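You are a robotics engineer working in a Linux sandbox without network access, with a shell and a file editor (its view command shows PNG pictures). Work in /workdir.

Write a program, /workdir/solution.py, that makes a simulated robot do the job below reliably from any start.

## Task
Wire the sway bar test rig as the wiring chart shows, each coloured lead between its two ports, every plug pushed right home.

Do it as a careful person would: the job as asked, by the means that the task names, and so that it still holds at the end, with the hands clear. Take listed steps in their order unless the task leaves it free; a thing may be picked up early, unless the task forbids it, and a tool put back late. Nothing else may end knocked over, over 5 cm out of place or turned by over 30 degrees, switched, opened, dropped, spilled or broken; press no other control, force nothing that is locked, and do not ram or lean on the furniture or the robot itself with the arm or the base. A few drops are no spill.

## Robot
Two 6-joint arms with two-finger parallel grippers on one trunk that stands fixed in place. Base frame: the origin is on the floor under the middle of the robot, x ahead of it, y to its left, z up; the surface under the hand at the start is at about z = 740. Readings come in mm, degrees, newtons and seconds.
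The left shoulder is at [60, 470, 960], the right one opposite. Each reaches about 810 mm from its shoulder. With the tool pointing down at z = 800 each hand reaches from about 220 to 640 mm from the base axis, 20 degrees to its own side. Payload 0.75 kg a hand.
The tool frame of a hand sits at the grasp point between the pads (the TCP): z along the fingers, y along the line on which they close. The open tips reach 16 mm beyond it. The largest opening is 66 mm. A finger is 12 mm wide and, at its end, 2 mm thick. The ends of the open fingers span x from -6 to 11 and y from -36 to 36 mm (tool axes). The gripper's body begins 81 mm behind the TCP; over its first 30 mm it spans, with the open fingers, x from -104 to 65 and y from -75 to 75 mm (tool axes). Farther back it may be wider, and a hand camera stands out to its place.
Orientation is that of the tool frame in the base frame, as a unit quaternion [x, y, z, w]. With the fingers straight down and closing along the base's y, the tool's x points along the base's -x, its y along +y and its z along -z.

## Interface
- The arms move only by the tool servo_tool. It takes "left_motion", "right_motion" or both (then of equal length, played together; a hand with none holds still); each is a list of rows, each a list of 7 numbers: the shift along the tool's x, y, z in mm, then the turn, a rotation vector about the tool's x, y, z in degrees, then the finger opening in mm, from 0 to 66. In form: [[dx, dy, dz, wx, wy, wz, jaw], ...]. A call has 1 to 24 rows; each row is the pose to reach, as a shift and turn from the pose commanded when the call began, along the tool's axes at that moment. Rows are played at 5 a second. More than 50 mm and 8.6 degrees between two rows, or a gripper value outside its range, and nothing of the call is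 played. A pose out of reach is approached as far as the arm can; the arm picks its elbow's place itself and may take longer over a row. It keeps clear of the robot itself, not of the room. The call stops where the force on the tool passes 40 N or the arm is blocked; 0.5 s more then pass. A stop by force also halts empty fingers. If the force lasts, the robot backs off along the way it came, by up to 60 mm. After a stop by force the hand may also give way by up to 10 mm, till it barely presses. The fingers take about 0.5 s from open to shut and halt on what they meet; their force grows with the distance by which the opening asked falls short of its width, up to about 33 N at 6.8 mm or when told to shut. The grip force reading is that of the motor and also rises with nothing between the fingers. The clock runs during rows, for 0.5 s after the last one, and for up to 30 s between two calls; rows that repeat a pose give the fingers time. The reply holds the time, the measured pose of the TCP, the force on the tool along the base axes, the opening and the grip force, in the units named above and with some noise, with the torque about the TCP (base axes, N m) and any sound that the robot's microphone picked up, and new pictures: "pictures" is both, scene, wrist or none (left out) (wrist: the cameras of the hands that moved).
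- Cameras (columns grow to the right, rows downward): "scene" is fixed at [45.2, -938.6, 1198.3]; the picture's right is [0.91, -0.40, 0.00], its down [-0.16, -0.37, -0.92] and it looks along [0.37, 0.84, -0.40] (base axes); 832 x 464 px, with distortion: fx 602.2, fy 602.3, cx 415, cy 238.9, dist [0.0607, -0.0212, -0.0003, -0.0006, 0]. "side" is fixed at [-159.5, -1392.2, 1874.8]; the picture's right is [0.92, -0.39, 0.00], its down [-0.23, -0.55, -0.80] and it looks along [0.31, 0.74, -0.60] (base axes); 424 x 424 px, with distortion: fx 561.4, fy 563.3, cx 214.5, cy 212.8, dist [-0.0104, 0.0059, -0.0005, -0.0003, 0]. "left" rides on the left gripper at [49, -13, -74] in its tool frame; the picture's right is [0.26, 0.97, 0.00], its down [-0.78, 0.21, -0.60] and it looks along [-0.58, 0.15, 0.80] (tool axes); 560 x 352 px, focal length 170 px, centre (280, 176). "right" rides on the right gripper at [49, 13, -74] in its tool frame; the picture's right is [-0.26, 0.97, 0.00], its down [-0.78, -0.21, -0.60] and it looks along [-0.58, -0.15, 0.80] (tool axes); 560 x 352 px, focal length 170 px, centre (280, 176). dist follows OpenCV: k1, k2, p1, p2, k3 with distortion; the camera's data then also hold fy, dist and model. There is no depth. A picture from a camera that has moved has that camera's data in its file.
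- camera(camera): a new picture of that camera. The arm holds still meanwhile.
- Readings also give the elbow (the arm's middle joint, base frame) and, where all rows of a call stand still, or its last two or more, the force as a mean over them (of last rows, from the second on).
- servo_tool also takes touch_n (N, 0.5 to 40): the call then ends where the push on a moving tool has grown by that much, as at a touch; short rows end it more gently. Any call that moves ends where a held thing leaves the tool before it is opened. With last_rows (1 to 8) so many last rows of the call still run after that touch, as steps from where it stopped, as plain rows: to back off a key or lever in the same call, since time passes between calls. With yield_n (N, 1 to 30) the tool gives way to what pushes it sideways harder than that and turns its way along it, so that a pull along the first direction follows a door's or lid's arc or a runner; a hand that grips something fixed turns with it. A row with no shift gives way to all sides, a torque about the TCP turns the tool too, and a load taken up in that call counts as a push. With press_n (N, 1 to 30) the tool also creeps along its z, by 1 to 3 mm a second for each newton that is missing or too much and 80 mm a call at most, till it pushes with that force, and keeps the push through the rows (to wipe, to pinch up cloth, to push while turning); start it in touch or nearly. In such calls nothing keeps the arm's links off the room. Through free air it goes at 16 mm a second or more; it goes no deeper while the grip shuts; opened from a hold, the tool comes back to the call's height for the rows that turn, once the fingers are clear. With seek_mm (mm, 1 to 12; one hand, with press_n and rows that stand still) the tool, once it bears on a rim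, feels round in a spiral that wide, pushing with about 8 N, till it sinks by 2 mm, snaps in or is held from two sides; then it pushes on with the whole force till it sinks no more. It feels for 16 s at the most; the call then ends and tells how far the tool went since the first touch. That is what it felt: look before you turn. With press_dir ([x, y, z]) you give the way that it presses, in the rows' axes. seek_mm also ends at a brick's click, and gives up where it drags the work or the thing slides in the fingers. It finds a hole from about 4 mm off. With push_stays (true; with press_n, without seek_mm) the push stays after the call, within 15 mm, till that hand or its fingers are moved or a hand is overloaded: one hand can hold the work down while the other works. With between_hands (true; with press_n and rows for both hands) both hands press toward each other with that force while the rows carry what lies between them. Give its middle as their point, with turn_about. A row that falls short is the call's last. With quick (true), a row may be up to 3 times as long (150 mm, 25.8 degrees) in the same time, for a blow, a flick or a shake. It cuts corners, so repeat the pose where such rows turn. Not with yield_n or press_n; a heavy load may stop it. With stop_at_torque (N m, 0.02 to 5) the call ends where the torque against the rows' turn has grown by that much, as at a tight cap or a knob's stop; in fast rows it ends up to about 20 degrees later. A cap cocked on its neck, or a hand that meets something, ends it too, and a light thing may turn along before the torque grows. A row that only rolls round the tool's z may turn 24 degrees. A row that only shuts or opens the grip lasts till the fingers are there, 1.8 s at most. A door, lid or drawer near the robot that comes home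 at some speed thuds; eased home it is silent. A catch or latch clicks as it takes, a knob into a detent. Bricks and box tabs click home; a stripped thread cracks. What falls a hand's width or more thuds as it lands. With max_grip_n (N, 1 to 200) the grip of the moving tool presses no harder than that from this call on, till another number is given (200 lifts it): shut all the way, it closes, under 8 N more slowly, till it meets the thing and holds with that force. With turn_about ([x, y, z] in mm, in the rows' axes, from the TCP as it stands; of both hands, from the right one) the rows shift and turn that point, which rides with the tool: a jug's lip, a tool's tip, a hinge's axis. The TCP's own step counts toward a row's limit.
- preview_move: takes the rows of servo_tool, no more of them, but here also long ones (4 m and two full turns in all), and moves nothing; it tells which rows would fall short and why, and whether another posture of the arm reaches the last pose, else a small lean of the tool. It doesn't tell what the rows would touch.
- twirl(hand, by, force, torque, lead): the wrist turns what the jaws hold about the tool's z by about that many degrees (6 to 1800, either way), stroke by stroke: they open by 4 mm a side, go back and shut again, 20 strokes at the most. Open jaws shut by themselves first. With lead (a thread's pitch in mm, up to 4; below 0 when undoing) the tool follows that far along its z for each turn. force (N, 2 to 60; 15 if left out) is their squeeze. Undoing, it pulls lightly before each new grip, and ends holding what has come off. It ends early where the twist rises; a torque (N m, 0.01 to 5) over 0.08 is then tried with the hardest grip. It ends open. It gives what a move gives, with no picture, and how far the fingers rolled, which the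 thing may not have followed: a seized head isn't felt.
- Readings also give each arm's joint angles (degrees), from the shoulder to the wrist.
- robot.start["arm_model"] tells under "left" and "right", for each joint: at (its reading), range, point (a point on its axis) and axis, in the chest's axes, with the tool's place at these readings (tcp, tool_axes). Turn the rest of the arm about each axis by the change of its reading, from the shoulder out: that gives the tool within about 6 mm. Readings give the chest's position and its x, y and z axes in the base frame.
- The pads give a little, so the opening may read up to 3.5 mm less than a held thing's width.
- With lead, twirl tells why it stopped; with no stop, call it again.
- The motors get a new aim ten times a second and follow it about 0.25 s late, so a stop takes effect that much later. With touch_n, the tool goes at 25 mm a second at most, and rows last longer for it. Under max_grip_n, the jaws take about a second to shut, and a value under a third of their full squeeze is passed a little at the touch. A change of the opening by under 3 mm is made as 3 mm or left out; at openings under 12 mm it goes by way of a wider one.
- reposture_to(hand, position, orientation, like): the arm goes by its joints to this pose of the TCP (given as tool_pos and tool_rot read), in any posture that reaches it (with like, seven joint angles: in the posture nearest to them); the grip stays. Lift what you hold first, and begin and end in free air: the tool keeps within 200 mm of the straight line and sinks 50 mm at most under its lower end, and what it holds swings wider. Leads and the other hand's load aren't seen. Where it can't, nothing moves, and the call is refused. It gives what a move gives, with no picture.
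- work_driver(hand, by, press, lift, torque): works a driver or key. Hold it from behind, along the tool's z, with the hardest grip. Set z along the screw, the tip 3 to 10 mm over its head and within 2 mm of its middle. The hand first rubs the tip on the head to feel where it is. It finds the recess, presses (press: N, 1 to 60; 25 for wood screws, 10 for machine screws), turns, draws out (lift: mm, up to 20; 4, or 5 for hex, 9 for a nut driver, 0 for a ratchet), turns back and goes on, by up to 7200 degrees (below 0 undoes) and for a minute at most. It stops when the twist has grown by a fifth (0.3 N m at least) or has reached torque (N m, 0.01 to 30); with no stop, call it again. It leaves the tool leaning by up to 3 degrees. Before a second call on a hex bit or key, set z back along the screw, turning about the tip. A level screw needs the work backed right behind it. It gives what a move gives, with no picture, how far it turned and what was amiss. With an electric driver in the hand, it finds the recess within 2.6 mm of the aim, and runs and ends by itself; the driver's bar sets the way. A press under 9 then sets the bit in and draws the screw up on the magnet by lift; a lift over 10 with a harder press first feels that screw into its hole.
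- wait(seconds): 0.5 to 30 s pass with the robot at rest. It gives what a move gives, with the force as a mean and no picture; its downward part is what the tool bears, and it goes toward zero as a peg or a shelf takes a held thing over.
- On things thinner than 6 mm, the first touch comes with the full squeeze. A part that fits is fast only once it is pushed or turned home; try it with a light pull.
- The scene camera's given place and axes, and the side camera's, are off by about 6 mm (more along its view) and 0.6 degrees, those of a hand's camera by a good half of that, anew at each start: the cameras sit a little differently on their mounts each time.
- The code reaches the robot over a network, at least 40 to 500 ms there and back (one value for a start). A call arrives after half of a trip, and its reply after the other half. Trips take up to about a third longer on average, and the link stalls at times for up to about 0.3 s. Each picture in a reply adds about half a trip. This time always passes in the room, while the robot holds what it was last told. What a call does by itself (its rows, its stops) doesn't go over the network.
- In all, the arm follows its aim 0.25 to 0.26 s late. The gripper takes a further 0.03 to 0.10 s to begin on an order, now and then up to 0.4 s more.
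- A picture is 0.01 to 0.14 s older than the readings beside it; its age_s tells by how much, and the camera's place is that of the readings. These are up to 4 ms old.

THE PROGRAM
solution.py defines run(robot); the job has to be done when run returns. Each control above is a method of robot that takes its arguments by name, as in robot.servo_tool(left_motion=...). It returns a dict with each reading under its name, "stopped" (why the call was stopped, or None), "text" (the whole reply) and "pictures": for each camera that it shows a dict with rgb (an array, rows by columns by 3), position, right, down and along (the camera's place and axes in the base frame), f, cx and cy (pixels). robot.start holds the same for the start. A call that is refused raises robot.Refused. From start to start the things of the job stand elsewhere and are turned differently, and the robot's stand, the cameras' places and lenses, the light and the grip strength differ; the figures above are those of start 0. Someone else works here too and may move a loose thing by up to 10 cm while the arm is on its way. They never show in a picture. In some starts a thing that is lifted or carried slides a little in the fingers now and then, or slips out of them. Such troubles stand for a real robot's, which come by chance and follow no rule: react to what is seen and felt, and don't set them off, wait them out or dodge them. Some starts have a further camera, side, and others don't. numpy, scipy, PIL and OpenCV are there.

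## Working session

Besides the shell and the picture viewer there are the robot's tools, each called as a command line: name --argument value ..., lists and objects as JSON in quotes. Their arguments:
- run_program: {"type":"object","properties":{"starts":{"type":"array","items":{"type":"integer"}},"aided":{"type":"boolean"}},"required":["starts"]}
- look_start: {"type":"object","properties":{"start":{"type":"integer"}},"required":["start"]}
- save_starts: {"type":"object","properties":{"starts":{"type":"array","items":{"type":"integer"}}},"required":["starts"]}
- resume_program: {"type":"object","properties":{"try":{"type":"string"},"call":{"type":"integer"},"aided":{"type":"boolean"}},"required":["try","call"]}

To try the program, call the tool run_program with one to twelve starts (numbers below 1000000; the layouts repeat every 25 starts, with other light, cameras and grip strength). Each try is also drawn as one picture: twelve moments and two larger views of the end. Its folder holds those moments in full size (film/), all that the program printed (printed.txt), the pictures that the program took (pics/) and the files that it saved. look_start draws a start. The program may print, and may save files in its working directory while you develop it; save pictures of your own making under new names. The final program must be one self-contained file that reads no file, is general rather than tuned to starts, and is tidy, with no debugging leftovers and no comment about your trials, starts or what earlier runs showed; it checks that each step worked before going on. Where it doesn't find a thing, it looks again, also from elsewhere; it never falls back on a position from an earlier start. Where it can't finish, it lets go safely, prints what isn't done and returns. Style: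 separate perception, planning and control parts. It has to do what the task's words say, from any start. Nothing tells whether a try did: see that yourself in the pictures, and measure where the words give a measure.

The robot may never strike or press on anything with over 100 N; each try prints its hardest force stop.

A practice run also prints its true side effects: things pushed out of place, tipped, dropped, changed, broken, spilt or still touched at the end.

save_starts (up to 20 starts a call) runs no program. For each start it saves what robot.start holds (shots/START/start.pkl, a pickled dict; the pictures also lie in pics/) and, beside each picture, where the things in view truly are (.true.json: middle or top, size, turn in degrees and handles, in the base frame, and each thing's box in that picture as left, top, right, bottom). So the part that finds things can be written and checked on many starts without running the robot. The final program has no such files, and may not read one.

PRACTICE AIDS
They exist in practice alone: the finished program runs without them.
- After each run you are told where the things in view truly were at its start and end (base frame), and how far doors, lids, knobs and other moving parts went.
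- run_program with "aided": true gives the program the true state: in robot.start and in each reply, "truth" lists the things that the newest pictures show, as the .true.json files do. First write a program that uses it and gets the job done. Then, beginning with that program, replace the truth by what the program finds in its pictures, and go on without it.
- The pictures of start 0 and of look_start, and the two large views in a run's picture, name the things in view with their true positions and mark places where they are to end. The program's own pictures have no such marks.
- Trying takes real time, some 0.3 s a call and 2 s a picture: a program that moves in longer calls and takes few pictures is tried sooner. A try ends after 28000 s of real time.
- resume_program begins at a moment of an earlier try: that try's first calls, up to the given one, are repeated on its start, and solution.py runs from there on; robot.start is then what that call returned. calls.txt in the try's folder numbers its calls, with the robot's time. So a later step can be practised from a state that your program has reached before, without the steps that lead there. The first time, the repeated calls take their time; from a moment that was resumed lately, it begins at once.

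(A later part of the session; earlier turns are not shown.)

View /workdir/pics/final_green.png

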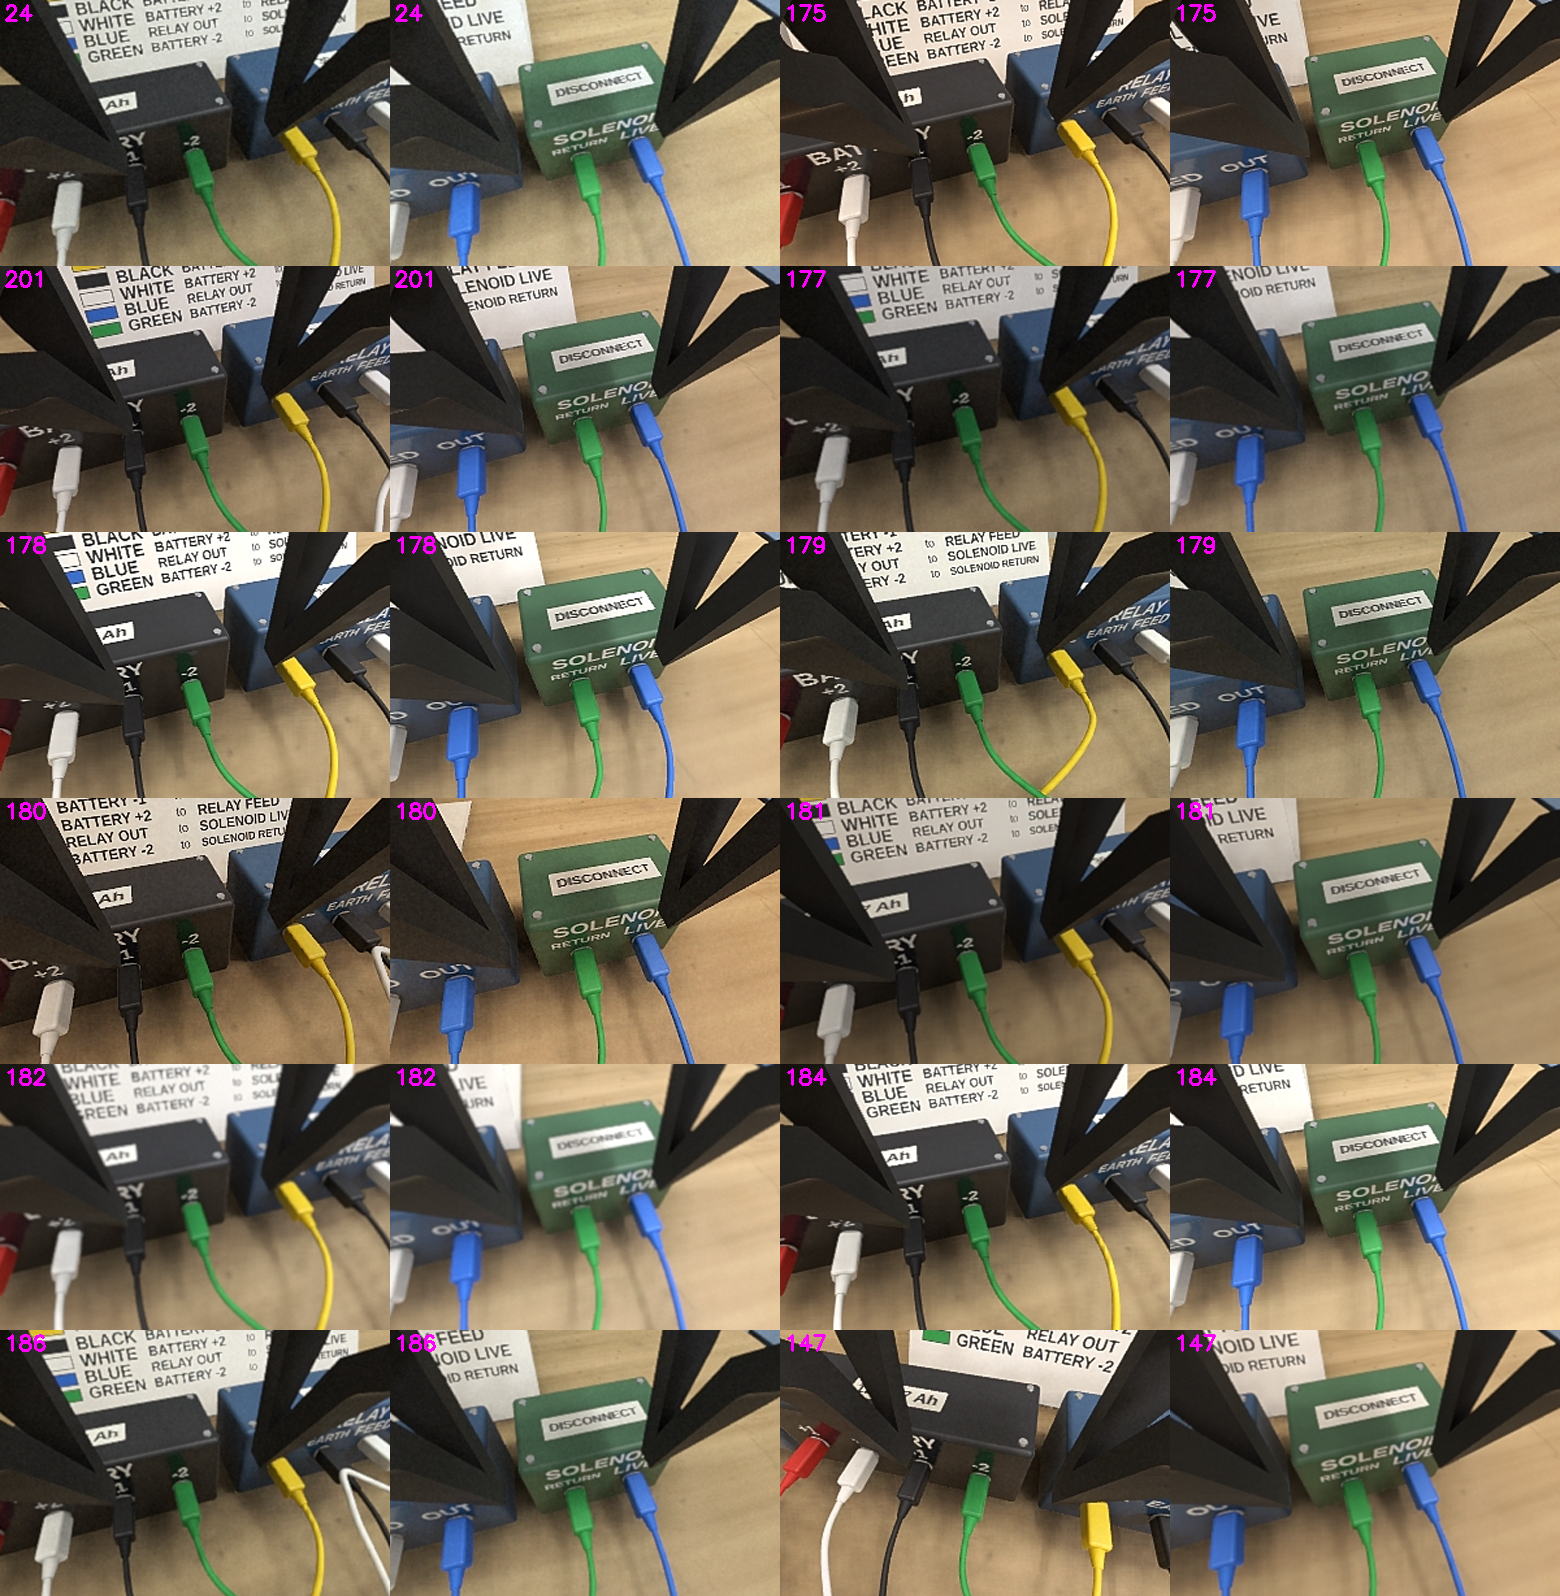

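```bash
cd /workdir && cmp solution.py dev/final_v10.py && echo "identical to tested final" && python3 -m py_compile solution.py && echo compiles && wc -l solution.py && grep -nE "open\(|pickle|imread|imwrite|\.save\(|truth|json" solution.py | head
```

```text
identical to tested final
compiles
1884 solution.py
```

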